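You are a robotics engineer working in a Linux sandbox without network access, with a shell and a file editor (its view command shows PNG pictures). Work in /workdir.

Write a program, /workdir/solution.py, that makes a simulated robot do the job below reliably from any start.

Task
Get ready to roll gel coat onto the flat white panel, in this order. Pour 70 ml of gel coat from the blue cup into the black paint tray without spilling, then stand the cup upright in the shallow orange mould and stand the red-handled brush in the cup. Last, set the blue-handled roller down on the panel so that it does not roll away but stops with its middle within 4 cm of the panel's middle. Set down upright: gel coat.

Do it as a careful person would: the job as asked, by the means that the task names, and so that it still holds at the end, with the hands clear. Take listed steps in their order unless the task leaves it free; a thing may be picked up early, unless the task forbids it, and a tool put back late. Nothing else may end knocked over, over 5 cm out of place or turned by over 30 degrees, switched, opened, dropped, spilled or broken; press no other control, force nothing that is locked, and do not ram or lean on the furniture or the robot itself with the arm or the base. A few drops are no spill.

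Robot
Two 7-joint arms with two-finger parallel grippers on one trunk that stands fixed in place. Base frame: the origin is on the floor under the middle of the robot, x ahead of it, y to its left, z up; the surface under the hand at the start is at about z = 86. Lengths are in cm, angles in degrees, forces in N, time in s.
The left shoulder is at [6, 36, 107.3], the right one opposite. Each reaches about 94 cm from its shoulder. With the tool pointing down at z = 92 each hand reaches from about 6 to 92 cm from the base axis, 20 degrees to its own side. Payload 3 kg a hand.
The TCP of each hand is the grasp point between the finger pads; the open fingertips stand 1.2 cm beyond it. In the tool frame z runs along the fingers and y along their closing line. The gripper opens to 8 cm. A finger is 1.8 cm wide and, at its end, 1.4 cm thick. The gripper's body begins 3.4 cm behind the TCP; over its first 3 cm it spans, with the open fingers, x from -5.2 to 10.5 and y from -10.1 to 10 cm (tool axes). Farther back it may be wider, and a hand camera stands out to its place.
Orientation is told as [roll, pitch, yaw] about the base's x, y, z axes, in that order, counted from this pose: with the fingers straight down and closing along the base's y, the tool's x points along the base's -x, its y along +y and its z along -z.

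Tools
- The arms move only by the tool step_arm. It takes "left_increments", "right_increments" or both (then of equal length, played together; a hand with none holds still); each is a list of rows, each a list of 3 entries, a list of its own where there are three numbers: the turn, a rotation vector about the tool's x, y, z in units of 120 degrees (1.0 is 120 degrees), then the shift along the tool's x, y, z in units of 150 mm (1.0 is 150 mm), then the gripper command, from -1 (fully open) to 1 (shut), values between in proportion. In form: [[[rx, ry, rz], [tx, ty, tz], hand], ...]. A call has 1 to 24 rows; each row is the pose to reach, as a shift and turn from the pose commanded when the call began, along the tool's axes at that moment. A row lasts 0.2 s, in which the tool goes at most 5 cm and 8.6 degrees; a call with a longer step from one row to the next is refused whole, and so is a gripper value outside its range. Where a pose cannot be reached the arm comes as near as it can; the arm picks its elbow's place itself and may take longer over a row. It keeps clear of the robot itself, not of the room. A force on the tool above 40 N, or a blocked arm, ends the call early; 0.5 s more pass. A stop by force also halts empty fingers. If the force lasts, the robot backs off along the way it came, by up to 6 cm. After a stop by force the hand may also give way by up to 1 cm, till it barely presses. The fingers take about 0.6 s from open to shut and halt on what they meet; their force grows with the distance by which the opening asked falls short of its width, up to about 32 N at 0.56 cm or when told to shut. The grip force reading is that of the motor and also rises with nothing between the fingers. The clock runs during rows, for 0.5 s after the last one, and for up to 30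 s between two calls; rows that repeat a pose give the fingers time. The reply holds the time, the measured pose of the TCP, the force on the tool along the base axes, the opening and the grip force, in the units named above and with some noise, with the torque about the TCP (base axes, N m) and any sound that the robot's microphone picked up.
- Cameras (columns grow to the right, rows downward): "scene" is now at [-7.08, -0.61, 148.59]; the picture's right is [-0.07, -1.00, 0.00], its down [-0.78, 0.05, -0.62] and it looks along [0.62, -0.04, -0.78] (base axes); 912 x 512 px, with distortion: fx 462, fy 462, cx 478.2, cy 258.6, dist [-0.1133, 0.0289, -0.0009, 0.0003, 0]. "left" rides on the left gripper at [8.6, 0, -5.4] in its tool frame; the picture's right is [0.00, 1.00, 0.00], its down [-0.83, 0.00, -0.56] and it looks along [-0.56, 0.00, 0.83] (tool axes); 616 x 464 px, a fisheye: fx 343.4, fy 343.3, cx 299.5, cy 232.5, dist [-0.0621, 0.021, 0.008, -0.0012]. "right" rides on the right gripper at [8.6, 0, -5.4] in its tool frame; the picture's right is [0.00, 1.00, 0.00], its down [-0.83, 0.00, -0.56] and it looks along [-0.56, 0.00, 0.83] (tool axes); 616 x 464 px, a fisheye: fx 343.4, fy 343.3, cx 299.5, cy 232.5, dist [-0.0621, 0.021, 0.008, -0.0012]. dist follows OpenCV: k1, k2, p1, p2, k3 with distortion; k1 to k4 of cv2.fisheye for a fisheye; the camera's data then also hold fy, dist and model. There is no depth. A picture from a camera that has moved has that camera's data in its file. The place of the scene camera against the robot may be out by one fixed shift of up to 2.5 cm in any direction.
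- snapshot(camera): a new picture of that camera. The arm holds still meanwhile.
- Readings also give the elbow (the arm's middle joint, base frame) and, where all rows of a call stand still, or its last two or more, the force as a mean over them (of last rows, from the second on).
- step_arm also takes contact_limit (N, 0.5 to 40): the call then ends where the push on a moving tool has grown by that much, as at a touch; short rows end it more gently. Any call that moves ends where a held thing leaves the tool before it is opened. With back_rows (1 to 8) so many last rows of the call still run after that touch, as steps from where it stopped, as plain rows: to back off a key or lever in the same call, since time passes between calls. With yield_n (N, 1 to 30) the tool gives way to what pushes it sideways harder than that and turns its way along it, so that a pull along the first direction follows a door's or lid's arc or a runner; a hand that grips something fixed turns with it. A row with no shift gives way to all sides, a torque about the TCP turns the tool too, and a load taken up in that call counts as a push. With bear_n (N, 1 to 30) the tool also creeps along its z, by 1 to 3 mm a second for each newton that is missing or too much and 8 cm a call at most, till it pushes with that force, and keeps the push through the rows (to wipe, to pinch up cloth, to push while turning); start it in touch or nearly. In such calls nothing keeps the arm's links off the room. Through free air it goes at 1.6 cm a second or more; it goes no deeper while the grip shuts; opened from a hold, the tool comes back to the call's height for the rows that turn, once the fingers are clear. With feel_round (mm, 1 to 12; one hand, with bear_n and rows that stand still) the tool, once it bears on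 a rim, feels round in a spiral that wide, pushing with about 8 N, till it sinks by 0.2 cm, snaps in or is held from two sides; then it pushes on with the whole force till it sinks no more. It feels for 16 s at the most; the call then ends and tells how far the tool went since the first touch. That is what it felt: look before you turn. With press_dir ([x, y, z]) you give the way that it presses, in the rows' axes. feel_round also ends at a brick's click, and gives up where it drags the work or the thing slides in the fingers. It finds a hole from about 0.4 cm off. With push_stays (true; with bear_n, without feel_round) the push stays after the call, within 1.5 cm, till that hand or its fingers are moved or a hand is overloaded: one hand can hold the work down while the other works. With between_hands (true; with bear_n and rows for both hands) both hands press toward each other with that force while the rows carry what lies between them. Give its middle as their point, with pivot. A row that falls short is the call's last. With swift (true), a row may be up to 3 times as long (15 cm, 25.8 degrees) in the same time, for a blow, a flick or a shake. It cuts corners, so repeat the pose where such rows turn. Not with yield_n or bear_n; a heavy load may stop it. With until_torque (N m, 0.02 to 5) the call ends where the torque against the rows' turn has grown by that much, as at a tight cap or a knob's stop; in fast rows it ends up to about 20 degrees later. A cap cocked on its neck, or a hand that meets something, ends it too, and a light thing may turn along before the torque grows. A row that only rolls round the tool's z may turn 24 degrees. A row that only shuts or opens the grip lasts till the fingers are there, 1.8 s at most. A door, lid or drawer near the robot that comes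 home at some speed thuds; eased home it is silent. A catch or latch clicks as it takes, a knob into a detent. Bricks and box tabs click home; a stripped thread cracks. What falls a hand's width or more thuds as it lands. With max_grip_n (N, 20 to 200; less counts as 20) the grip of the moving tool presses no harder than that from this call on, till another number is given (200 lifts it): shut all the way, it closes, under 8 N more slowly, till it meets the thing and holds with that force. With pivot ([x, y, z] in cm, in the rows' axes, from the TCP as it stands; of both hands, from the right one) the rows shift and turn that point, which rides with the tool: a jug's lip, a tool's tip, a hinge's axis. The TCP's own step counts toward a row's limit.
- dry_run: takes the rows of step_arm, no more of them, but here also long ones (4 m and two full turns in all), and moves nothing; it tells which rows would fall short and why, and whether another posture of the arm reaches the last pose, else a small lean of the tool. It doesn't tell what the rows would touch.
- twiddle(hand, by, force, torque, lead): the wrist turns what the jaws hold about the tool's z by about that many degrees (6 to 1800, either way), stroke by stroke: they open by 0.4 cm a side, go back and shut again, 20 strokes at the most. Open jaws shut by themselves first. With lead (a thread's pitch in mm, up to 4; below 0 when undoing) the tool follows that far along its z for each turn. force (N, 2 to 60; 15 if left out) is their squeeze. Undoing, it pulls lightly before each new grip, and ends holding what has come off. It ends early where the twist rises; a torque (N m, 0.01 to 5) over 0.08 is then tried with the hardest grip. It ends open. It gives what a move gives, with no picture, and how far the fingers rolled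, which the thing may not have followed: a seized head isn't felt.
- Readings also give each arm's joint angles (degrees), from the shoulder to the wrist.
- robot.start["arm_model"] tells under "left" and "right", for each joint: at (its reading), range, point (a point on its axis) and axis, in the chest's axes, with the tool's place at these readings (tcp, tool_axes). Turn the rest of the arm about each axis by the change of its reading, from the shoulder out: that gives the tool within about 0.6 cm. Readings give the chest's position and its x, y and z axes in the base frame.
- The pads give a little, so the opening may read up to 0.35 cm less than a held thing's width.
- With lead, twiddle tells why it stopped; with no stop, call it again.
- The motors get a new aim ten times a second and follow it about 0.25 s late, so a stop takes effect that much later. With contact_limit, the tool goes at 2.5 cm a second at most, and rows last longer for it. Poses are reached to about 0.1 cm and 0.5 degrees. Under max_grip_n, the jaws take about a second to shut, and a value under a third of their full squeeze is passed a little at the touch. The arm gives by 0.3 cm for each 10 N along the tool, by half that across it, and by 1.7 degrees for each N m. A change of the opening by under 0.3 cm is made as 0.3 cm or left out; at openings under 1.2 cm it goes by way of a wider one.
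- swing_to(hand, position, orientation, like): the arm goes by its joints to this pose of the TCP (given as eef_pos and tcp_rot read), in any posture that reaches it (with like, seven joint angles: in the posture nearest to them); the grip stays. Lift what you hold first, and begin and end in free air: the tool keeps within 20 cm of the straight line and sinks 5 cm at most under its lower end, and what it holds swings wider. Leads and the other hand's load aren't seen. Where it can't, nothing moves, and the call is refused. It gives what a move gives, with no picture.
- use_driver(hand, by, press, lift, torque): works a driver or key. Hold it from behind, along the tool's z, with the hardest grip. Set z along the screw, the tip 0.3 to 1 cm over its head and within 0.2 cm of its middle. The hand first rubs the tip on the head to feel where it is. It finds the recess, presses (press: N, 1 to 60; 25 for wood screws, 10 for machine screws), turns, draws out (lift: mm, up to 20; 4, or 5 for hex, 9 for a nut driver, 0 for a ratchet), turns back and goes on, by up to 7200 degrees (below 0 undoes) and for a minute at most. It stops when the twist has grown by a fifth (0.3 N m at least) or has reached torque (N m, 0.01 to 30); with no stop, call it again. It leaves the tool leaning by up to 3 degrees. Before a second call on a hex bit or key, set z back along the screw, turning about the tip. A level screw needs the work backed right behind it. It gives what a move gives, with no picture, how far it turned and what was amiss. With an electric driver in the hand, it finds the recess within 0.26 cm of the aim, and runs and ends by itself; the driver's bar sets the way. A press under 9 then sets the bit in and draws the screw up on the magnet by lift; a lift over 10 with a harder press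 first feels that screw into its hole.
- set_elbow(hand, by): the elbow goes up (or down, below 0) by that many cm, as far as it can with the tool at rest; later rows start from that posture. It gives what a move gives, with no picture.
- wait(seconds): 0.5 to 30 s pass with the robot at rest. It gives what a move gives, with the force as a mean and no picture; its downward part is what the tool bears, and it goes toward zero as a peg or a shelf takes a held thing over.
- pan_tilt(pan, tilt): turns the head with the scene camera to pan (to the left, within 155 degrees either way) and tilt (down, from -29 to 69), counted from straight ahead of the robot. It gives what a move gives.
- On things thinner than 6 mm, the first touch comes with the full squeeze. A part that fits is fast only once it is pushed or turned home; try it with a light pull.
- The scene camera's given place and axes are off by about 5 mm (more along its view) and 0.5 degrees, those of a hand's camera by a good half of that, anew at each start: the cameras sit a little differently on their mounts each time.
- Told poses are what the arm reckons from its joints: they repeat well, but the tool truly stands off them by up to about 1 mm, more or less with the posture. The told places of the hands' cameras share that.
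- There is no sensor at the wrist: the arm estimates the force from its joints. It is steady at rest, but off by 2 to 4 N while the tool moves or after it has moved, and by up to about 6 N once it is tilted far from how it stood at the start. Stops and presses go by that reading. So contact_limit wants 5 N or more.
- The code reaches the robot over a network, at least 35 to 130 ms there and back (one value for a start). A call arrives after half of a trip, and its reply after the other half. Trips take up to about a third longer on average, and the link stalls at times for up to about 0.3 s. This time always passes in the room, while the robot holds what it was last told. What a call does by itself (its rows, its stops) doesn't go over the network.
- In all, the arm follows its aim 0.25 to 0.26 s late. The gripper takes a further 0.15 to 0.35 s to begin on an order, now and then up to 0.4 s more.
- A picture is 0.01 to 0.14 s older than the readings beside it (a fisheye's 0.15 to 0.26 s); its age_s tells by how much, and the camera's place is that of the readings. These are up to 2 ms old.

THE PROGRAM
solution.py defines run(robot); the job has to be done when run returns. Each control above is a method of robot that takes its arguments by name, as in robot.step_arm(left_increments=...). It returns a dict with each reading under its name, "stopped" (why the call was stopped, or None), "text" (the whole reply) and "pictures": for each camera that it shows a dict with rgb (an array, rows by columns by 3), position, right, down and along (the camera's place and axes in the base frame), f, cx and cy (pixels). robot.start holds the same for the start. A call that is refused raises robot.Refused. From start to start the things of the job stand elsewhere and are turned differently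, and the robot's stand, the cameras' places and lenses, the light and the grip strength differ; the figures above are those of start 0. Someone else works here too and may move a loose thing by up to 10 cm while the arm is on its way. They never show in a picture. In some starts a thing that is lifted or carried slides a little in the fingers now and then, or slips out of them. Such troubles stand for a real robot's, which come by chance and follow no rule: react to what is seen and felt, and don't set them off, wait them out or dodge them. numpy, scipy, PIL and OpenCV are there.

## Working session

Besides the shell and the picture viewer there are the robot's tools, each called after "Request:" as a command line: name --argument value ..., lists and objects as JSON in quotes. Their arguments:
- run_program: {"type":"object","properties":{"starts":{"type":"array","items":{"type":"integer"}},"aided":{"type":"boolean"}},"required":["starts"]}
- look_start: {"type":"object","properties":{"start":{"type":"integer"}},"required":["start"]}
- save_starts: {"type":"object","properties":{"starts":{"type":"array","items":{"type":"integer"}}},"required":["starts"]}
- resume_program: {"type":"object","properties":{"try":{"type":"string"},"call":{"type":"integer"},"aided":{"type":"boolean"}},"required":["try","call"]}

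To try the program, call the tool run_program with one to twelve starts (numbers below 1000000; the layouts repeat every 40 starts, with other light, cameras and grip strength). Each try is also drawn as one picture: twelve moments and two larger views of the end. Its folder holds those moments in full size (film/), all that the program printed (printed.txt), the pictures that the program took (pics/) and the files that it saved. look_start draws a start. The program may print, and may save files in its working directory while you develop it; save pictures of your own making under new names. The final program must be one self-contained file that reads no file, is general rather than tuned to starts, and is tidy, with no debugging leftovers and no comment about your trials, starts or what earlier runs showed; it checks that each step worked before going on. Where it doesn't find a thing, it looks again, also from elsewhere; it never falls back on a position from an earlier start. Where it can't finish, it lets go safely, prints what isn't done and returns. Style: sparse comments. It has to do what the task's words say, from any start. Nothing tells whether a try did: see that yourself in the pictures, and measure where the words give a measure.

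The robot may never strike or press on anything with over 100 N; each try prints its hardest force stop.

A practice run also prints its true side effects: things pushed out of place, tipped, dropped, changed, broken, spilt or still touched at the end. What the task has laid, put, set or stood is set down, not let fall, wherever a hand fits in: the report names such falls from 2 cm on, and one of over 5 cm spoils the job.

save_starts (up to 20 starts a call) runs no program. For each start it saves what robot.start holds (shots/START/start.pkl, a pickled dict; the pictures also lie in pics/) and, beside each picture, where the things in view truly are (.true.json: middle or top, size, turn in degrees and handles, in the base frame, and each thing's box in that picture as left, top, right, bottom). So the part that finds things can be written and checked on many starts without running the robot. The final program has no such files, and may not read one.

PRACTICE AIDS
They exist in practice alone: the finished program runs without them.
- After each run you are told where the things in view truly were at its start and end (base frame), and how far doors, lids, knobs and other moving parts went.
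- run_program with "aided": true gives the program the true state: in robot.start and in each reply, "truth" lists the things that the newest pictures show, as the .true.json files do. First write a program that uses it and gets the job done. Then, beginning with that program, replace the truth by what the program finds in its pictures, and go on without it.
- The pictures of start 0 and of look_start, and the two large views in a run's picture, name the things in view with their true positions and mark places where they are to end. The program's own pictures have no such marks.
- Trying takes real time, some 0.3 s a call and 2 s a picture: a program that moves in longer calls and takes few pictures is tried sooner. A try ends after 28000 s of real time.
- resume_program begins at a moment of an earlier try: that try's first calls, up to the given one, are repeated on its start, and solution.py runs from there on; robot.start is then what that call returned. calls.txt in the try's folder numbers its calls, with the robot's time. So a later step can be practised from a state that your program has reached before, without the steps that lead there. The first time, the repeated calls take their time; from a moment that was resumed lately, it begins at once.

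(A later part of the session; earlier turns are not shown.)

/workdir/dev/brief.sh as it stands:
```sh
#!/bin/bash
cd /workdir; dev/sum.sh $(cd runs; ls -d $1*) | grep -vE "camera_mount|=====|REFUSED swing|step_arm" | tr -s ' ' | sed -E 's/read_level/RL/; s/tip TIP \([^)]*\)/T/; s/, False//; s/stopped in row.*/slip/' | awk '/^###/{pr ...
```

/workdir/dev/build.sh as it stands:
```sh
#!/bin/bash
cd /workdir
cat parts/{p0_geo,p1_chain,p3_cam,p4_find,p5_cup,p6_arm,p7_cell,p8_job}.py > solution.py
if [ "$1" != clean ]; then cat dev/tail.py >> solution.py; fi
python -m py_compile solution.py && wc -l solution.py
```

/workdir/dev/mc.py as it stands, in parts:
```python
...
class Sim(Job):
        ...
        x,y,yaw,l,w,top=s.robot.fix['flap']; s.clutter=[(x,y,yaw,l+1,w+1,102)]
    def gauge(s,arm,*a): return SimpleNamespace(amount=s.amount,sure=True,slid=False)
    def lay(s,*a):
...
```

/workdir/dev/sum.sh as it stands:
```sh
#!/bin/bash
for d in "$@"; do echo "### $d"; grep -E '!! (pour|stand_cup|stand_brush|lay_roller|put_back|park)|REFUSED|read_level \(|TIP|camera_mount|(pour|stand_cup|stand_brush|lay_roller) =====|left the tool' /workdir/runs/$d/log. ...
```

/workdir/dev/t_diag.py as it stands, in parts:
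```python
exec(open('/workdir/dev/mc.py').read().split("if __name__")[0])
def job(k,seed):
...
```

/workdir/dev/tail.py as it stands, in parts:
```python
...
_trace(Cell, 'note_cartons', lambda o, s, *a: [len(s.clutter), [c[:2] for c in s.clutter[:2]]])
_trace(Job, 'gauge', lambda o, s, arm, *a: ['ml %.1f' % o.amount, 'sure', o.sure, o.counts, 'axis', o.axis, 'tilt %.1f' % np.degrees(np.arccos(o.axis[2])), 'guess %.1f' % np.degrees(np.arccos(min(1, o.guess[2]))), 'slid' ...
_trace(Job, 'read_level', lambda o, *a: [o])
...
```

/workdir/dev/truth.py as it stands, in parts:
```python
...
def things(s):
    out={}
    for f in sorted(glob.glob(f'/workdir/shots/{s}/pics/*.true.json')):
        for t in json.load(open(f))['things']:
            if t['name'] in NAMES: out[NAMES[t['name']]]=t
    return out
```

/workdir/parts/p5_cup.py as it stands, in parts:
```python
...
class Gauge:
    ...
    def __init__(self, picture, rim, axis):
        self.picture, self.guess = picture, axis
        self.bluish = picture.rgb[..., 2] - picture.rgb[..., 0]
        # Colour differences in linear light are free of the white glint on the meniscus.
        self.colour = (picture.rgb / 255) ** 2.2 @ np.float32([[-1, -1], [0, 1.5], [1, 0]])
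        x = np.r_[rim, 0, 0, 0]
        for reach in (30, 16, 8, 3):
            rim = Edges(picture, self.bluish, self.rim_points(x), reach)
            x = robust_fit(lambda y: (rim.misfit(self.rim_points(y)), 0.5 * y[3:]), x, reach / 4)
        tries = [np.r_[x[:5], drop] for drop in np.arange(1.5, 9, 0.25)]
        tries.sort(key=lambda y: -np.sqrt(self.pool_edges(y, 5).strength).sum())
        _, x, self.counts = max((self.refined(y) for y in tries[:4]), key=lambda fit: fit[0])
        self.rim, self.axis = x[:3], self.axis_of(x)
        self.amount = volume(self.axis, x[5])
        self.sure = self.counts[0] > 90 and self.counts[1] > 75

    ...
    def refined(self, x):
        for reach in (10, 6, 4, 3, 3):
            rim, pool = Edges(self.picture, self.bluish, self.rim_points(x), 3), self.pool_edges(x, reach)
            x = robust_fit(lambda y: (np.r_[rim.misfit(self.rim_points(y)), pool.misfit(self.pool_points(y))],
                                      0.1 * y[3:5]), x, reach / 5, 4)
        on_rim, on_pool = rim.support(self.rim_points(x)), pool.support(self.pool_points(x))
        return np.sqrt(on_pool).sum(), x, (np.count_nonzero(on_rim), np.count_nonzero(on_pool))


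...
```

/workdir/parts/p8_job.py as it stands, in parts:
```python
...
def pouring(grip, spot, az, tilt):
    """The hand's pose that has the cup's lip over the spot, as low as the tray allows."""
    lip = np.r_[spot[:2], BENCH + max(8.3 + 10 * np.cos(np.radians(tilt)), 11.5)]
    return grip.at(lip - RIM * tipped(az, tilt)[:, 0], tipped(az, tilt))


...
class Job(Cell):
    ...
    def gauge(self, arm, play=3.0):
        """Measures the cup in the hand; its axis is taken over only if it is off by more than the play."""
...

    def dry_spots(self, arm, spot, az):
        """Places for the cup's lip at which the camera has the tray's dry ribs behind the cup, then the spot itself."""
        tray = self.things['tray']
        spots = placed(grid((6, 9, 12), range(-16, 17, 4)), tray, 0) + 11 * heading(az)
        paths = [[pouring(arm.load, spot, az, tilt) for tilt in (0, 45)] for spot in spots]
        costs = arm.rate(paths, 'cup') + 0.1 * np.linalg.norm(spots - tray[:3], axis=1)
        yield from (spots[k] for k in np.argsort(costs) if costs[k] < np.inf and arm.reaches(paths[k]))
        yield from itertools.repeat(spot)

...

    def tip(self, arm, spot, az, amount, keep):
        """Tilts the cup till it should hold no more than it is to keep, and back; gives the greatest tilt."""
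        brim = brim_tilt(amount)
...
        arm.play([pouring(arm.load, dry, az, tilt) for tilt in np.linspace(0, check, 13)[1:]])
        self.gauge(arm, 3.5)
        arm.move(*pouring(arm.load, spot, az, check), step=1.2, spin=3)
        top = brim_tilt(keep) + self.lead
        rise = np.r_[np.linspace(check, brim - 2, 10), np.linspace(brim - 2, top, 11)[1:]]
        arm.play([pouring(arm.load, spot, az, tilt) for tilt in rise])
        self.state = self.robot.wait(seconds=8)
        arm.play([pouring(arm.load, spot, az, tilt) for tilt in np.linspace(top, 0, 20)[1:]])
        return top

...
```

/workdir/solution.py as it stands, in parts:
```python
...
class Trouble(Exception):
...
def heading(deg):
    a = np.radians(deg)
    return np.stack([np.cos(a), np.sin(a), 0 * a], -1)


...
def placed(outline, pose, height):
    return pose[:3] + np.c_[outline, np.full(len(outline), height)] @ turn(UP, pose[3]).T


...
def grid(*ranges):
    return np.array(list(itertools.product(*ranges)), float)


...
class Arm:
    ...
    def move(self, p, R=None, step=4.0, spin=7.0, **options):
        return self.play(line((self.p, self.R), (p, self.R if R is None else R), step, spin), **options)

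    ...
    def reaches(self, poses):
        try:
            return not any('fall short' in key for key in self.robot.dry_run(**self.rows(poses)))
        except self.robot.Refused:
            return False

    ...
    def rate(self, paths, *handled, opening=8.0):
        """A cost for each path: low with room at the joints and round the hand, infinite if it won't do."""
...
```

```bash
cd /workdir && grep -E "gauge ml|camera_mount" runs/017_start44/log.txt | sed 's/np.int64//g' | cut -c1-230; echo; grep -E "gauge ml|camera_mount" runs/018_start51/log.txt | sed 's/np.int64//g' | cut -c1-230; echo;  grep -E "gauge ml|camera_mount" runs/014_start4/log.txt | sed 's/np.int64//g' | cut -c1-230
```

```text
[  33.4 #21] camera_mount [-0.18  0.24 -0.25 -0.33  0.31  0.07] (0.7s)
[  84.7 #53] camera_mount [-0.04 -0.05  0.25 -0.2   0.08 -0.16] (0.8s)
[ 183.5 #114] gauge ml 134.7 sure True ((116), (161)) axis [-0.    0.01  1.  ] tilt 0.5 guess 0.4 slid True rim [ 45.05  21.71 106.17] {'centre': [45.0, 21.8, 100.9], 'yaw': -87.0, 'tilt': 0} (0.7s)
[ 198.1 #123] gauge ml 131.9 sure True ((115), (135)) axis [ 0.02 -0.02  1.  ] tilt 1.2 guess 0.4 slid False rim [ 32.76 -20.05 104.3 ] {'centre': [32.7, -19.9, 99.1], 'yaw': -150.0, 'tilt': 1} (0.8s)
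[ 202.2 #127] gauge ml 131.6 sure True ((115), (141)) axis [ 0.01 -0.01  1.  ] tilt 0.7 guess 0.2 slid False rim [ 32.85 -24.05 104.3 ] {'centre': [32.9, -24.0, 99.1], 'yaw': -150.0, 'tilt': 0} (0.8s)
[ 209.3 #132] gauge ml 135.5 sure True ((115), (120)) axis [ 0.16 -0.67  0.73] tilt 43.2 guess 43.0 slid False rim [ 32.93 -21.03 104.03] {'centre': [32.1, -17.4, 100.3], 'yaw': -154.0, 'tilt': 44} (0.9s)
[ 235.6 #140] gauge ml 59.9 sure True ((94), (102)) axis [ 0.03 -0.02  1.  ] tilt 1.8 guess 0.1 slid False rim [ 32.86 -20.14 104.33] {'centre': [32.8, -20.0, 99.1], 'yaw': -150.0, 'tilt': 1} (0.8s)
[ 239.7 #144] gauge ml 60.0 sure True ((93), (111)) axis [ 0.03 -0.01  1.  ] tilt 1.7 guess 0.1 slid False rim [ 32.79 -23.99 104.27] {'centre': [32.7, -23.9, 99.0], 'yaw': -150.0, 'tilt': 1} (0.6s)
[ 252.1 #149] gauge ml 67.5 sure True ((116), (162)) axis [ 0.01 -0.01  1.  ] tilt 0.8 guess 0.2 slid False rim [ 52.67  26.9  110.76] {'centre': [52.5, 27.0, 105.5], 'yaw': -86.0, 'tilt': 1} (0.6s)

[  34.3 #20] camera_mount [ 0.08  0.06 -0.25  0.11  0.03  0.44] (1.0s)
[  68.3 #49] gauge ml 134.3 sure True ((122), (152)) axis [ 0.01 -0.01  1.  ] tilt 0.8 guess 0.6 slid True rim [ 53.13   9.04 106.34] {'centre': [53.0, 9.0, 101.0], 'yaw': 69.0, 'tilt': 1} (0.6s)
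[  81.1 #57] gauge ml 134.0 sure True ((121), (151)) axis [-0.  0.  1.] tilt 0.2 guess 0.1 slid False rim [ 53.91 -15.22 104.18] {'centre': [53.9, -15.3, 98.9], 'yaw': 46.0, 'tilt': 0} (0.8s)
[  85.3 #61] gauge ml 134.0 sure True ((121), (138)) axis [0.   0.01 1.  ] tilt 0.3 guess 0.2 slid False rim [ 53.41 -11.12 104.27] {'centre': [53.3, -11.2, 99.0], 'yaw': 46.0, 'tilt': 1} (0.6s)
[  92.4 #66] gauge ml 116.4 sure True ((121), (114)) axis [0.27 0.65 0.71] tilt 44.6 guess 42.8 slid False rim [ 54.33 -14.3  104.  ] {'centre': [52.9, -17.7, 100.2], 'yaw': 39.0, 'tilt': 43} (0.6s)
[ 121.1 #74] gauge ml 75.4 sure True ((94), (100)) axis [0. 0. 1.] tilt 0.3 guess 0.2 slid False rim [ 53.93 -15.12 104.17] {'centre': [53.9, -15.2, 98.9], 'yaw': 46.0, 'tilt': 0} (0.5s)
[ 124.9 #78] gauge ml 78.3 sure True ((105), (131)) axis [0. 0. 1.] tilt 0.2 guess 0.1 slid False rim [ 53.4  -11.24 104.36] {'centre': [53.3, -11.3, 99.1], 'yaw': 46.0, 'tilt': 0} (0.5s)
[ 128.7 #82] gauge ml 78.4 sure True ((105), (135)) axis [0. 0. 1.] tilt 0.2 guess 0.2 slid False rim [ 52.88  -7.25 104.32] {'centre': [52.8, -7.3, 99.0], 'yaw': 45.0, 'tilt': 0} (0.5s)
[ 136.1 #87] gauge ml 58.0 sure True ((120), (123)) axis [0.29 0.66 0.7 ] tilt 45.9 guess 44.9 slid False rim [ 54.37 -14.24 103.78] {'centre': [52.9, -17.6, 100.1], 'yaw': 38.0, 'tilt': 45} (0.5s)
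[ 164.7 #95] gauge ml 64.1 sure True ((101), (120)) axis [-0.   -0.01  1.  ] tilt 0.5 guess 0.4 slid False rim [ 53.9  -15.22 104.17] {'centre': [53.9, -15.2, 98.9], 'yaw': 45.0, 'tilt': 1} (0.5s)
[ 168.7 #99] gauge ml 64.5 sure True ((100), (149)) axis [ 0. -0.  1.] tilt 0.2 guess 0.2 slid False rim [ 53.43 -11.28 104.33] {'centre': [53.4, -11.3, 99.1], 'yaw': 45.0, 'tilt': 1} (0.5s)
[ 176.2 #103] gauge ml 62.0 sure True ((116), (144)) axis [ 0.01 -0.01  1.  ] tilt 0.5 guess 0.2 slid False rim [ 65.88  21.07 110.57] {'centre': [65.8, 21.1, 105.3], 'yaw': 62.0, 'tilt': 1} (0.8s)

[  32.7 #20] camera_mount [ 0.53 -0.2  -0.01 -0.01 -0.03 -0.16] (0.9s)
[  71.7 #50] gauge ml 134.3 sure True ((117), (124)) axis [ 0. -0.  1.] tilt 0.4 guess 0.0 slid True rim [ 45.17  21.64 106.24] {'centre': [45.1, 21.7, 101.1], 'yaw': -91.0, 'tilt': 0} (1.0s)
[  87.1 #61] gauge ml 134.1 sure True ((117), (129)) axis [0. 0. 1.] tilt 0.2 guess 0.1 slid False rim [ 35.27 -25.66 104.28] {'centre': [35.2, -25.6, 99.1], 'yaw': -145.0, 'tilt': 0} (0.7s)
[  91.9 #65] gauge ml 134.1 sure True ((117), (126)) axis [0. 0. 1.] tilt 0.3 guess 0.1 slid False rim [ 38.23 -29.52 104.3 ] {'centre': [38.1, -29.5, 99.1], 'yaw': -144.0, 'tilt': 0} (1.0s)
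[  99.5 #72] gauge ml 136.5 sure True ((117), (116)) axis [0.6  0.3  0.74] tilt 42.3 guess 42.5 slid False rim [ 35.97 -25.21 104.  ] {'centre': [32.8, -26.7, 100.2], 'yaw': -142.0, 'tilt': 43} (1.1s)
[ 124.7 #82] gauge ml 82.5 sure True ((102), (149)) axis [-0.01 -0.02  1.  ] tilt 1.1 guess 0.1 slid False rim [ 35.58 -25.39 104.36] {'centre': [35.6, -25.2, 99.2], 'yaw': -152.0, 'tilt': 2} (0.6s)
[ 129.4 #86] gauge ml 83.6 sure True ((101), (154)) axis [-0.02 -0.02  1.  ] tilt 1.4 guess 0.2 slid False rim [ 38.23 -29.57 104.32] {'centre': [38.3, -29.4, 99.1], 'yaw': -152.0, 'tilt': 2} (0.8s)
[ 136.9 #93] gauge ml 83.1 sure True ((104), (167)) axis [0.62 0.29 0.73] tilt 43.0 guess 44.6 slid False rim [ 36.03 -25.27 103.78] {'centre': [32.8, -26.7, 100.0], 'yaw': -151.0, 'tilt': 43} (0.7s)
[ 161.6 #103] gauge ml 64.1 sure True ((124), (172)) axis [-0.03 -0.03  1.  ] tilt 2.2 guess 0.1 slid False rim [ 35.1  -25.55 104.19] {'centre': [35.2, -25.4, 99.0], 'yaw': -153.0, 'tilt': 2} (0.5s)
[ 165.7 #107] gauge ml 64.3 sure True ((103), (166)) axis [-0.03 -0.03  1.  ] tilt 2.2 guess 0.1 slid False rim [ 38.24 -29.58 104.31] {'centre': [38.4, -29.4, 99.1], 'yaw': -153.0, 'tilt': 2} (0.5s)
[ 175.7 #112] gauge ml 65.1 sure True ((123), (150)) axis [ 0.   -0.04  1.  ] tilt 2.1 guess 0.1 slid False rim [ 59.77  16.2  110.61] {'centre': [59.8, 16.4, 105.4], 'yaw': -100.0, 'tilt': 2} (0.5s)
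[ 233.7 #152] camera_mount [ 0.19  0.16  0.16  0.   -0.02 -0.6 ] (0.7s)
```

```bash
cd /workdir && cat dev/t_g2.py; grep -E "snap.*gauge" runs/017_start44/log.txt | awk '{print $(NF-2)}' | tr '\n' ' '; grep -E "snap.*gauge" runs/018_start51/log.txt | awk '{print $(NF-2)}' | tr '\n' ' '; for d in runs/01[34578]_start*; do echo -n "${d#runs/} "; grep -E "gauge ml" $d/log.txt | sed 's/np.int64//g' | awk '{for(i=1;i<=NF;i++) if($i=="ml") printf "%s%s%s ",$(i+1),$(i+4),$(i+5)}' | tr -d '(' | sed 's/),/\//g; s/))//g; s/\(\.[0-9]\)/\1:/g'; echo; done
```

```text
import sys; exec(open('/workdir/dev/data.py').read()); sys.path.insert(0,'/workdir/dev'); from sheet import sheet
ims=[]
for a in sys.argv[1:]:
  D,ns=a.split(':')
  for n in ns.split(','):
    p=num(D,n,False); g=Gauge(p,*cupguess(p)); print(n,g.amount,g.counts,g.axis,g.guess)
    im=cv2.resize(p.rgb[130:,100:500,::-1].astype(np.uint8),None,fx=2,fy=2,interpolation=cv2.INTER_CUBIC)
    rim=Edges(p,g.bluish,g.rim_points(g.x),3); pool=g.pool_edges(g.x,3)
    for e,pts in ((rim,g.rim_points(g.x)),(pool,g.pool_points(g.x))):
        s=e.support(pts)
        for uv,pl,si,st in zip(p.project(pts),e.places,s,e.strength):
            if st>0: cv2.circle(im,tuple(((pl-[100,130])*2+0.5).round().astype(int)),1,(0,255,0) if si>0 else (0,0,255),-1)
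            im[tuple(np.clip(((uv-[100,130])*2+0.5).round().astype(int)[::-1],0,[667,799]))]=(0,255,255)

    ims.append(im)
sheet(ims,2,'/workdir/dev/a.png')
20 22 23 24 25 26 27 11 13 14 15 16 17 18 19 20 21 22 013_start0 134.3:122/165 134.2:123/156 134.2:124/167 136.9:124/81 72.7:109/139 72.4:115/137 70.5:124/104 64.2:109/113 60.6:124/127 66.0:124/131 66.1:124/135 62.5:124/104 65.5:116/117 61.2:124/108 65.9:124/125 66.1:124/88 61.9:118/100 63.9:124/115 65.7:124/137 65.1:124/111 66.5:124/145 
013_start1 133.8:115/128 134.3:115/143 134.2:115/146 135.9:115/90 75.8:114/122 76.2:96/126 76.1:115/94 69.3:115/114 69.2:112/118 69.7:115/112 66.1:115/119 66.0:113/123 65.4:114/119 65.8:115/111 65.6:109/117 66.2:114/106 
013_start14 135.0:106/115 134.4:106/147 134.0:106/125 136.5:104/102 73.2:101/140 73.1:106/137 74.6:106/94 69.1:102/135 69.4:106/132 70.6:105/90 67.0:93/132 66.9:98/128 68.1:96/94 63.7:99/130 63.5:99/125 63.6:96/107 
013_start2 133.8:127/135 135.0:127/136 134.5:127/140 120.8:110/100 139.9:85/66 79.1:118/135 146.6:87/45 78.7:128/117 68.7:110/101 70.6:128/144 71.4:129/142 61.4:126/108 67.0:129/168 68.5:129/145 58.4:125/109 67.3:129/139 68.3:129/134 57.7:116/96 67.1:129/112 65.9:129/131 46.7:127/146 64.5:129/125 64.3:129/126 64.0:129/122 
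013_start3 134.5:118/136 134.3:118/167 134.3:118/160 136.4:118/83 72.8:118/167 72.5:114/164 73.8:118/109 68.9:116/161 68.8:118/155 69.9:118/114 66.1:118/150 66.1:113/148 66.8:118/113 65.7:118/146 65.8:112/145 66.5:118/119 
013_start5 135.1:128/130 134.3:128/156 134.2:128/161 135.7:129/79 74.7:128/152 74.8:121/159 75.2:128/99 66.8:129/151 66.8:126/154 67.5:128/99 66.6:128/147 66.8:128/153 66.8:128/107 66.5:128/143 66.3:128/145 66.6:127/114 66.0:128/141 65.9:124/145 65.2:127/106 65.6:128/140 65.4:124/139 65.5:127/115 
014_start14 134.9:108/126 134.4:108/125 134.5:108/133 136.8:108/102 75.7:102/136 75.8:101/134 77.0:99/93 73.8:93/113 73.8:94/121 74.7:94/69 71.0:97/118 71.3:94/117 72.4:98/79 65.3:101/112 65.4:98/110 65.6:98/96 
014_start15 134.3:121/138 134.8:120/144 134.7:120/140 136.5:120/95 74.6:114/112 76.1:109/138 70.2:121/99 70.5:115/113 70.6:109/121 64.4:121/85 67.7:115/121 67.4:109/109 61.0:121/82 65.1:115/106 64.4:109/106 65.1:121/129 
014_start18 135.0:113/133 134.7:112/132 134.7:112/135 132.4:87/95 76.4:96/141 76.5:109/139 70.7:101/92 65.4:96/120 65.5:108/123 65.3:111/116 
014_start3 134.5:117/146 133.8:116/133 134.0:116/135 137.0:116/93 70.8:116/151 70.7:116/155 72.6:117/114 66.4:116/143 66.4:116/147 68.1:116/107 63.4:116/137 63.5:116/138 63.9:116/122 
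014_start4 134.3:117/124 134.1:117/129 134.1:117/126 136.5:117/116 82.5:102/149 83.6:101/154 83.1:104/167 64.1:124/172 64.3:103/166 65.1:123/150 
014_start7 135.3:121/142 134.3:121/138 134.3:124/154 137.7:120/84 127.9:126/96 128.5:131/96 110.9:107/106 75.4:113/101 75.1:117/104 65.8:102/103 67.0:117/84 66.8:117/89 58.3:91/89 64.6:109/82 64.3:109/81 63.9:132/97 
015_start10 134.0:123/134 134.3:123/149 134.4:123/151 135.8:116/103 72.4:104/165 72.0:123/166 72.2:124/100 63.6:109/155 63.6:123/157 64.1:124/138 
015_start11 133.8:121/126 134.6:122/144 134.6:122/137 122.3:108/100 73.1:113/141 73.6:113/140 54.4:115/135 64.8:125/145 64.8:113/143 64.8:125/148 
015_start12 135.1:122/145 134.0:122/154 133.8:122/151 136.7:122/114 72.6:122/167 72.5:122/168 75.2:122/110 62.9:122/167 62.7:122/166 63.0:121/152 
015_start13 134.7:113/131 134.1:113/136 134.1:113/123 136.9:113/97 73.9:113/142 73.8:95/125 75.9:113/106 63.4:113/145 63.4:93/120 64.3:112/141 
015_start16 133.9:118/136 134.5:118/158 134.5:118/151 134.3:118/95 74.8:117/161 74.4:118/157 69.1:118/109 63.1:118/153 63.0:118/159 63.1:118/151 
015_start6 134.1:128/139 133.6:129/148 133.6:128/144 136.9:130/128 74.0:126/134 73.8:128/139 76.9:129/136 61.6:129/146 61.7:129/144 62.8:129/156 
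015_start8 133.7:124/127 134.4:124/163 134.3:124/159 135.3:117/117 73.9:124/180 73.6:124/180 75.6:124/116 65.6:124/180 65.7:124/180 65.9:124/156 
015_start9 134.7:119/101 134.8:119/149 134.7:119/155 135.5:120/117 76.0:98/137 76.4:93/151 76.0:94/123 62.6:93/144 62.9:94/141 62.7:120/145 
017_start44 134.7:116/161 131.9:115/135 131.6:115/141 135.5:115/120 59.9:94/102 60.0:93/111 67.5:116/162 
017_start50 134.6:122/159 134.1:121/143 134.2:122/139 135.6:115/116 72.7:121/150 73.0:120/141 71.9:108/120 65.0:117/139 65.4:116/145 65.3:122/153 
018_start51 134.3:122/152 134.0:121/151 134.0:121/138 116.4:121/114 75.4:94/100 78.3:105/131 78.4:105/135 58.0:120/123 64.1:101/120 64.5:100/149 62.0:116/144 
018_start56 133.8:124/155 134.2:125/146 134.3:125/145 135.8:118/125 77.6:97/152 77.6:105/156 77.4:120/140 63.9:103/131 63.3:107/138 63.0:111/137 
```

```bash
cd /workdir && sed -i 's/^ims=\[\]/ims=[]\n_r=Gauge.refined\ndef _ref(s,x):\n    o=_r(s,x); s.all=getattr(s,"all",[])+[o]; s.x=max(s.all,key=lambda f:f[0])[1]; return o\nGauge.refined=_ref/' dev/t_g2.py && tail -12 dev/data.py; python dev/t_g2.py 017_start44:22,25,26,27
```

```text
    L=open(f'{D}/log.txt').read().split('\n')
    for i,l in enumerate(L):
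        if 'camera_mount [' in l and side in L[i-1]: ms.append(np.array(l.split('camera_mount [')[1].split(']')[0].split(),float))
    return ms[-1] if ms else np.zeros(6)
def num(D,n,m=True):
    D=D if D[0]=='/' else '/workdir/runs/'+D
    p=loadp(sorted(glob.glob(f'{D}/{int(n):02d}_*.pkl'))[0])
    if p.side!='scene': p=p.remounted(logmount(D,p.side))
    return mask(p) if m else p
def cupguess(p):
    P,R=tcp(p); R0=tool(0,35); ax=R@R0.T@UP
    return P+R@R0.T@np.array([0.17,0,1.7]),ax
22 131.87447270279444 (np.int64(115), np.int64(135)) [ 0.02 -0.02  1.  ] [-0.   -0.01  1.  ]
25 59.8657701790322 (np.int64(93), np.int64(102)) [ 0.03 -0.02  1.  ] [ 0.   -0.01  1.  ]
26 60.00703801151953 (np.int64(93), np.int64(111)) [ 0.03 -0.01  1.  ] [ 0.   -0.01  1.  ]
27 67.49737873561286 (np.int64(116), np.int64(162)) [ 0.01 -0.01  1.  ] [ 0.01 -0.    1.  ]
```

View /workdir/dev/a.png

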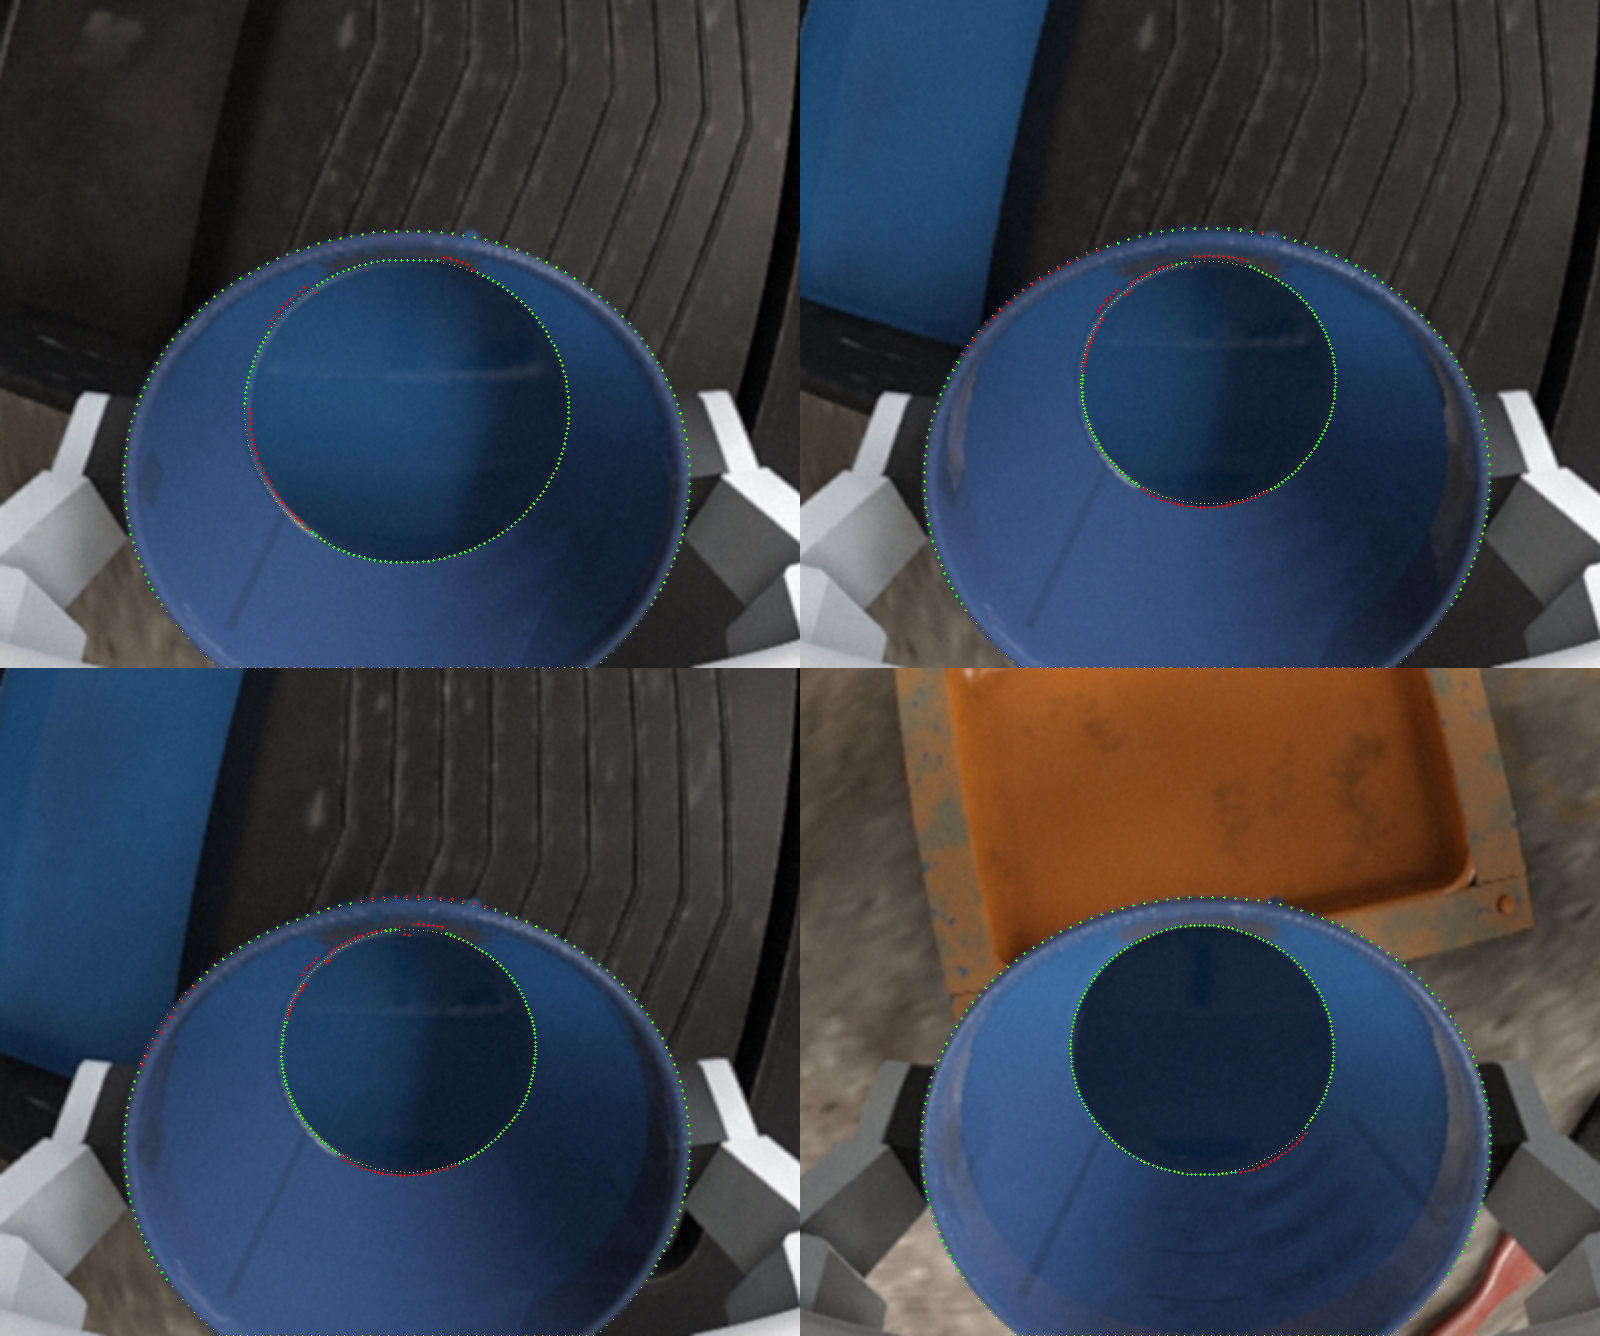

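```bash
cd /workdir && cat > /tmp/e.py <<'EOF'
import sys; sys.path.insert(0,'/workdir/dev'); from ed import sub
sub('p8_job.py',
('    def dry_spots(','    def tip('),
'''    def dry_spot(self, arm, az, tilt):
        """A place for the cup's lip at which the camera has the tray's dry ribs behind the cup, or None."""
        tray = self.things['tray']
        spots = placed(grid((6, 9, 12), range(-16, 17, 4)), tray, 0) + 11 * heading(az)
        paths = [[pouring(arm.load, spot, az, t) for t in (0, tilt)] for spot in spots]
        costs = arm.rate(paths, 'cup') + 0.1 * np.linalg.norm(spots - tray[:3], axis=1)
        return next((spots[k] for k in np.argsort(costs)[:8] if costs[k] < 7 and arm.reaches(paths[k])), None)

    def read_level(self, arm, spot, az):
        """What is in the cup, from pictures in which the light falls differently, and whether the cup has slid."""
        gauges = []
        for turn_by in (0, 45, 22, -45, -22, -70, 0):
            dry = self.dry_spot(arm, az + turn_by, 0)
            if dry is None and turn_by:
                continue
            arm.move(*pouring(arm.load, spot if dry is None else dry, az + turn_by, 0), step=1.5, spin=4)
            gauges.append(self.gauge(arm))
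            best = sorted((gauge for gauge in gauges if gauge.sure), key=lambda gauge: -gauge.support)[:3]
            if len(best) > 1 and best[1].support > 120 and abs(best[0].amount - best[1].amount) < 1.5:
                del best[2:]
                break
        if not best:
            raise Trouble('the level in the cup cannot be read')
        return np.median([gauge.amount for gauge in best]), any(gauge.slid for gauge in gauges)

''',
'''        check, dry = min(45, brim - 12), next(self.dry_spots(arm, spot, az))
        arm.move(*pouring(arm.load, dry, az, 0), step=1.5, spin=3)
''','''        check = min(45, brim - 12)
        dry = self.dry_spot(arm, az, check)
        dry = spot if dry is None else dry
        arm.move(*pouring(arm.load, dry, az, 0), step=1.5, spin=4)
''')
sub('p5_cup.py',"        _, x, self.counts = max(","        _, x, on_rim, self.support = max(",
"self.counts[0] > 90 and self.counts[1] > 75","on_rim > 90 and self.support > 75",
"x, (np.count_nonzero(on_rim), np.count_nonzero(on_pool))","x, np.count_nonzero(on_rim), np.count_nonzero(on_pool)")
sub('/workdir/dev/tail.py',"o.counts,","o.support,")
sub('/workdir/dev/t_g2.py',"g.counts,","g.support,")
sub('/workdir/dev/mc.py',"sure=True,slid=False","sure=True,slid=False,support=110")
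EOF
python /tmp/e.py; echo 0 > /tmp/cnt; dev/build.sh && cat >> solution.py <<'EOF'
_n = int(open('/tmp/cnt').read()); open('/tmp/cnt', 'w').write(str(_n + 1))
_ot = Job.over_tray
def _bench(s, arm):
    global AMOUNT
    x = s.things['tray'][0]
    AMOUNT = 125 if x < 43 else 105 if x < 46 else 70
    spot, az = _ot(s, arm)
    if AMOUNT == 125:
        s.read_level(arm, spot, az)
        spot = s.things['cup'][:3] + 3 * heading(az)
        s.lead = 10
        s.tip(arm, spot, az, 134, 0)
        s.tip(arm, spot, az, 10, 0)
        s.gauge(arm)
        raise SystemExit
    return s.things['cup'][:3] + 3 * heading(az), az
Job.over_tray = _bench
Job.stand_brush = lambda s: None
Job.lay_roller = lambda s: None
_run1 = run
def run(robot):
    with suppress(SystemExit):
        _run1(robot)
EOF
sed -i '/^_n = int/d' solution.py
```

```text
1449 solution.py
```

Request:
run_program --starts '[52,43,47,54,58]' --aided true

```text
start 52: the program ran to its end; ended at 165 s after 85 calls; force stops 0; side effects: spilled 128 ml or g; cup is still touched; something was spilt; picture: runs/019_start52/film.png
truly, at the start (base frame, cm): gel coat cup middle [60.6, 19.2, 91.0], turned -59.0 degrees; paint tray middle [41.9, -12.7, 89.2], turned -179.0 degrees; mould top [57.5, 41.1, 86.6], turned -89.0 degrees; laminating brush middle [36.8, 31.8, 86.8], turned 98.0 degrees; resin roller middle [63.3, -41.3, 87.2], turned -93.0 degrees; fibreglass panel middle [73.6, -4.9, 86.6], turned 2.0 degrees; fume fan vanes middle [93.5, -2.1, 112.5], turned to 0.0 degrees (shut 0.0, open 180.0); hatch mould middle [57.5, 41.1, 87.3], turned -89.0 degrees
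truly, at the end (base frame, cm): gel coat cup middle [60.5, 19.0, 99.2], turned -68.0 degrees; paint tray middle [41.9, -12.7, 89.2], turned -179.0 degrees; mould top [57.5, 41.1, 86.6], turned -89.0 degrees; laminating brush middle [36.8, 31.8, 86.8], turned 98.0 degrees; resin roller middle [63.3, -41.3, 87.2], turned -93.0 degrees; fibreglass panel middle [73.6, -4.9, 86.6], turned 2.0 degrees; hatch mould middle [57.5, 41.1, 87.3], turned -89.0 degrees; mixing cup middle [81.5, 34.0, 91.0], turned -90.0 degrees; mixing cup middle [79.5, 44.0, 91.0], turned -90.0 degrees; wax tin middle [90.5, 14.0, 87.5], turned -90.0 degrees; front carton flap middle [42.0, -90.3, 97.9], turned to 214.2 degrees (shut 0.0, open 190.0); fume fan speed dial middle [90.7, -1.3, 90.7], turned to 0.0 degrees (shut 0.0, open 120.0); fume fan vanes middle [93.5, -2.1, 112.5], turned to 0.0 degrees (shut 0.0, open 180.0); left carton flap middle [64.1, -65.0, 99.0], turned to 200.2 degrees (shut 0.0, open 190.0); rubber mallet middle [38.0, -79.7, 88.6], turned -94.0 degrees; fume fan middle [97.5, -3.1, 105.9], turned -105.0 degrees
truly, parts that move: fume fan vanes turns from 0 (shut) to 180 (open) degrees: 0 at the start, 0 to 0 on the way, 0 at the end; vice jaw slides from 0 (shut) to 80 (open) mm: 0 at the start, 0 to 0 on the way, 0 at the end; front carton flap turns from 0 (shut) to 190 (open) degrees: 214.2 at the start, 214.2 to 214.2 on the way, 214.2 at the end; left carton flap turns from 0 (shut) to 190 (open) degrees: 200.2 at the start, 200.2 to 200.2 on the way, 200.2 at the end; resin scale tare button slides from 0 (shut) to 2 (open) mm: -0 at the start, -0 to -0 on the way, -0 at the end; vent cock turns from 0 (shut) to 90 (open) degrees: 0 at the start, 0 to 0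 on the way, 0 at the end; catalyst pump slides from 0 (shut) to 13 (open) mm: -0 at the start, -0 to -0 on the way, -0 at the end; fume fan speed dial turns from 0 (shut) to 120 (open) degrees: 0 at the start, 0 to 0 on the way, 0 at the end

start 43: the program ran to its end; ended at 290 s after 155 calls; force stops 0; side effects: spilled 107 ml or g; something was spilt; picture: runs/019_start43/film.png
truly, at the start (base frame, cm): gel coat cup middle [45.0, 5.0, 91.0], turned -90.0 degrees; paint tray middle [44.1, -18.1, 89.2], turned -178.0 degrees; mould top [65.2, 18.2, 86.6], turned -105.0 degrees; laminating brush middle [39.6, 19.7, 86.8], turned -44.0 degrees; resin roller middle [44.5, -58.9, 87.2], turned 172.0 degrees; fibreglass panel middle [75.0, -23.5, 86.6], turned 67.0 degrees; hatch mould middle [65.2, 18.2, 87.3], turned -105.0 degrees; mixing cup middle [86.5, 24.0, 91.0], turned -90.0 degrees; mixing cup middle [84.5, 34.0, 91.0], turned -90.0 degrees; fume fan vanes middle [98.5, -12.1, 112.5], turned to 0.0 degrees (shut 0.0, open 180.0); wax tin middle [95.5, 4.0, 87.5], turned -90.0 degrees
truly, at the end (base frame, cm): gel coat cup middle [65.2, 18.0, 91.6], turned -100.0 degrees; paint tray middle [44.1, -18.1, 89.2], turned -178.0 degrees; mould top [65.2, 18.2, 86.6], turned -105.0 degrees; laminating brush middle [39.6, 19.7, 86.8], turned -44.0 degrees; resin roller middle [44.5, -58.9, 87.2], turned 172.0 degrees; fibreglass panel middle [75.0, -23.5, 86.6], turned 67.0 degrees; roller drum middle [32.4, -56.6, 87.2], turned to 1.3 degrees (shut 0.0, open 360.0)
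truly, parts that move: fume fan vanes turns from 0 (shut) to 180 (open) degrees: 0 at the start, 0 to 0 on the way, 0 at the end; roller drum turns from 0 (shut) to 360 (open) degrees: 1.3 at the start, 1.3 to 1.3 on the way, 1.3 at the end; catalyst pump slides from 0 (shut) to 13 (open) mm: -0 at the start, -0 to -0 on the way, -0 at the end; resin scale tare button slides from 0 (shut) to 2 (open) mm: -0 at the start, -0 to -0 on the way, -0 at the end; fume fan speed dial turns from 0 (shut) to 120 (open) degrees: 0 at the start, 0 to 0 on the way, 0 at the end; vent cock turns from 0 (shut) to 90 (open) degrees: 0 at the start, 0 to 0 on the way, 0 at the end; pump switch turns from 0 (shut) to 90 (open) degrees: 0 at the start, 0 to 0 on the way, 0 at the end
All done.

start 47: the program ran to its end; ended at 260 s after 143 calls; force stops 0; side effects: spilled 72 ml or g; something was spilt; picture: runs/019_start47/film.png
truly, at the start (base frame, cm): gel coat cup middle [59.0, 17.4, 91.0], turned 105.0 degrees; paint tray middle [57.6, -12.2, 89.2], turned 2.0 degrees; mould top [69.2, 46.9, 86.6], turned -89.0 degrees; laminating brush middle [46.8, 38.7, 86.8], turned -58.0 degrees; resin roller middle [46.0, -42.1, 87.2], turned -92.0 degrees; fibreglass panel middle [87.0, -19.9, 86.6], turned -178.0 degrees; hatch mould middle [69.2, 46.9, 87.3], turned -89.0 degrees
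truly, at the end (base frame, cm): gel coat cup middle [69.3, 46.6, 91.6], turned 124.0 degrees; paint tray middle [57.6, -12.2, 89.2], turned 2.0 degrees; mould top [69.2, 46.9, 86.6], turned -89.0 degrees; laminating brush middle [46.8, 38.7, 86.8], turned -58.0 degrees; resin roller middle [46.0, -42.1, 87.2], turned -92.0 degrees; fibreglass panel middle [87.0, -19.9, 86.6], turned -178.0 degrees; vice jaw middle [40.0, 92.0, 93.0], slid to 0.0 (shut 0.0, open 8.0); vice screw bar middle [32.5, 92.0, 90.6], turned to 0.0 degrees (shut 0.0, open 200.0); roller drum middle [45.2, -54.3, 87.2], turned to 0.9 degrees (shut 0.0, open 360.0); front carton flap middle [57.0, -90.3, 97.9], turned to 214.2 degrees (shut 0.0, open 190.0)
truly, parts that move: vice jaw slides from 0 (shut) to 80 (open) mm: 0 at the start, 0 to 0 on the way, 0 at the end; vice screw bar turns from 0 (shut) to 200 (open) degrees: 0 at the start, 0 to 0 on the way, 0 at the end; roller drum turns from 0 (shut) to 360 (open) degrees: 0.9 at the start, 0.9 to 0.9 on the way, 0.9 at the end; front carton flap turns from 0 (shut) to 190 (open) degrees: 214.2 at the start, 214.2 to 214.2 on the way, 214.2 at the end; vent cock turns from 0 (shut) to 90 (open) degrees: 0 at the start, 0 to 0 on the way, 0 at the end; resin scale tare button slides from 0 (shut) to 2 (open) mm: -0 at the start, -0 to -0 on the way, -0 at the end; fume fan speed dial turns from 0 (shut) to 120 (open) degrees: 0 at the start, 0 to 0 on the way, 0 at the end; fume fan vanes turns from 0 (shut) to 180 (open) degrees: 0 at the start, 0 to 0 on the way, 0 at the end
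All done.

start 54: the program ran to its end; ended at 248 s after 138 calls; force stops 0; side effects: spilled 69 ml or g; something was spilt; picture: runs/019_start54/film.png
truly, at the start (base frame, cm): gel coat cup middle [58.9, 23.6, 91.0], turned -115.0 degrees; paint tray middle [55.2, -7.0, 89.2], turned 91.0 degrees; mould top [76.5, 35.0, 86.6], turned -90.0 degrees; laminating brush middle [50.7, 47.5, 86.8], turned -152.0 degrees; resin roller middle [48.0, -37.7, 87.3], turned -159.0 degrees; fibreglass panel middle [83.9, -4.3, 86.6], turned 161.0 degrees; hatch mould middle [76.5, 35.0, 87.3], turned -90.0 degrees
truly, at the end (base frame, cm): gel coat cup middle [76.5, 35.0, 91.6], turned -103.0 degrees; paint tray middle [55.2, -7.0, 89.2], turned 91.0 degrees; mould top [76.5, 35.0, 86.6], turned -90.0 degrees; laminating brush middle [50.7, 47.5, 86.8], turned -152.0 degrees; resin roller middle [48.0, -37.7, 87.3], turned -159.0 degrees; fibreglass panel middle [83.9, -4.3, 86.6], turned 161.0 degrees; vice jaw middle [40.0, 92.0, 93.0], slid to 0.0 (shut 0.0, open 8.0); vice screw bar middle [32.5, 92.0, 90.6], turned to 0.0 degrees (shut 0.0, open 200.0); front carton flap middle [57.0, -90.3, 97.9], turned to 214.2 degrees (shut 0.0, open 190.0)
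truly, parts that move: vice jaw slides from 0 (shut) to 80 (open) mm: 0 at the start, 0 to 0 on the way, 0 at the end; vice screw bar turns from 0 (shut) to 200 (open) degrees: 0 at the start, 0 to 0 on the way, 0 at the end; front carton flap turns from 0 (shut) to 190 (open) degrees: 214.2 at the start, 214.2 to 214.2 on the way, 214.2 at the end; catalyst pump slides from 0 (shut) to 13 (open) mm: -0 at the start, -0 to -0 on the way, -0 at the end; resin scale tare button slides from 0 (shut) to 2 (open) mm: -0 at the start, -0 to -0 on the way, -0 at the end; roller drum turns from 0 (shut) to 360 (open) degrees: 45.5 at the start, 45.5 to 45.5 on the way, 45.5 at the end; fume fan vanes turns from 0 (shut) to 180 (open) degrees: 0 at the start, 0 to 0 on the way, 0 at the end; fume fan speed dial turns from 0 (shut) to 120 (open) degrees: 0 at the start, 0 to 0 on the way, 0 at the end
All done.

start 58: the program ran to its end; ended at 225 s after 128 calls; force stops 0; side effects: spilled 70 ml or g; something was spilt; picture: runs/019_start58/film.png
truly, at the start (base frame, cm): gel coat cup middle [58.2, 27.1, 91.0], turned 92.0 degrees; paint tray middle [59.1, 2.3, 89.2], turned 178.0 degrees; mould top [68.8, 47.0, 86.6], turned 174.0 degrees; laminating brush middle [45.3, 45.5, 86.8], turned -83.0 degrees; resin roller middle [48.5, -39.0, 87.2], turned 5.0 degrees; fibreglass panel middle [86.7, -7.0, 86.6], turned -9.0 degrees; hatch mould middle [68.8, 47.0, 87.3], turned 174.0 degrees
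truly, at the end (base frame, cm): gel coat cup middle [69.0, 46.9, 91.6], turned 102.0 degrees; paint tray middle [59.1, 2.3, 89.2], turned 178.0 degrees; mould top [68.8, 47.0, 86.6], turned 174.0 degrees; laminating brush middle [45.3, 45.5, 86.8], turned -83.0 degrees; resin roller middle [48.5, -39.0, 87.2], turned 5.0 degrees; fibreglass panel middle [86.7, -7.0, 86.6], turned -9.0 degrees; front carton flap middle [57.0, -80.3, 97.9], turned to 214.2 degrees (shut 0.0, open 190.0); rubber mallet middle [53.0, -69.7, 88.6], turned -94.0 degrees
truly, parts that move: front carton flap turns from 0 (shut) to 190 (open) degrees: 214.2 at the start, 214.2 to 214.2 on the way, 214.2 at the end; resin scale tare button slides from 0 (shut) to 2 (open) mm: -0 at the start, -0 to -0 on the way, -0 at the end; roller drum turns from 0 (shut) to 360 (open) degrees: 1.2 at the start, 1.2 to 1.2 on the way, 1.2 at the end; fume fan speed dial turns from 0 (shut) to 120 (open) degrees: 0 at the start, 0 to 0 on the way, 0 at the end; fume fan vanes turns from 0 (shut) to 180 (open) degrees: 0 at the start, 0 to 0 on the way, 0 at the end
All done.
```

```bash
cd /workdir && dev/brief.sh 019; cat > dev/gs.sh <<'EOF'
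#!/bin/bash
for d in /workdir/runs/$1*; do echo -n "${d##*/} "; grep -E "gauge ml|tip TIP" $d/log.txt | awk '/TIP/{printf "| "; next}{for(i=1;i<=NF;i++) {if($i=="ml") {a=$(i+1); s=$(i+4)}; if($i=="tilt") t=$(i+1)}; if(t<20) printf "%s:%s ",a,s; else printf "(%s) ",a}'; echo; done
EOF
chmod +x dev/gs.sh; dev/gs.sh 019; dev/build.sh
```

```text
019_start43  RL (134.4) ; T 76.84 ; RL (45.7) ; T 80.09 ; RL (31.7) ; T 80.90 ; RL (27.2) ;
019_start47  RL (134.2) ; T 69.36 ; RL (75.0) ; T 71.66 ; RL (65.1) ;
019_start52  RL (134.0) ; T 96.0 ; T 96.0 ;
019_start54  RL (134.4) ; T 69.31 ; RL (75.7) ; T 71.69 ; RL (65.1) ;
019_start58  RL (134.2) ; T 69.36 ; RL (75.8) ; T 71.82 ; RL (65.5) ;
019_start43 134.4:136 133.7:108 134.6:136 134.4:122 (136.7) | 45.6:123 45.8:140 (44.7) | 31.8:124 31.8:136 (30.4) | 27.7:132 28.1:116 28.0:118 26.9:120 26.8:125 27.7:118 
019_start47 135.2:149 134.9:117 133.9:143 134.5:146 (136.2) | 75.7:141 72.8:131 73.7:110 74.3:144 (77.3) | 65.6:158 63.4:144 64.0:131 64.7:152 63.2:141 
019_start52 135.7:142 133.7:136 134.5:149 (136.5) | (30.9) | 0.0:128 
019_start54 135.2:129 134.3:119 134.3:145 134.7:127 (135.9) | 75.8:140 75.7:125 (74.6) | 68.2:139 67.7:109 68.0:119 65.1:156 65.3:140 65.8:115 
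019_start58 134.5:150 134.5:134 133.9:127 (133.1) | 75.5:161 67.9:128 76.2:146 (74.1) | 65.8:164 63.6:151 65.2:163 64.6:158 
1449 solution.py
```

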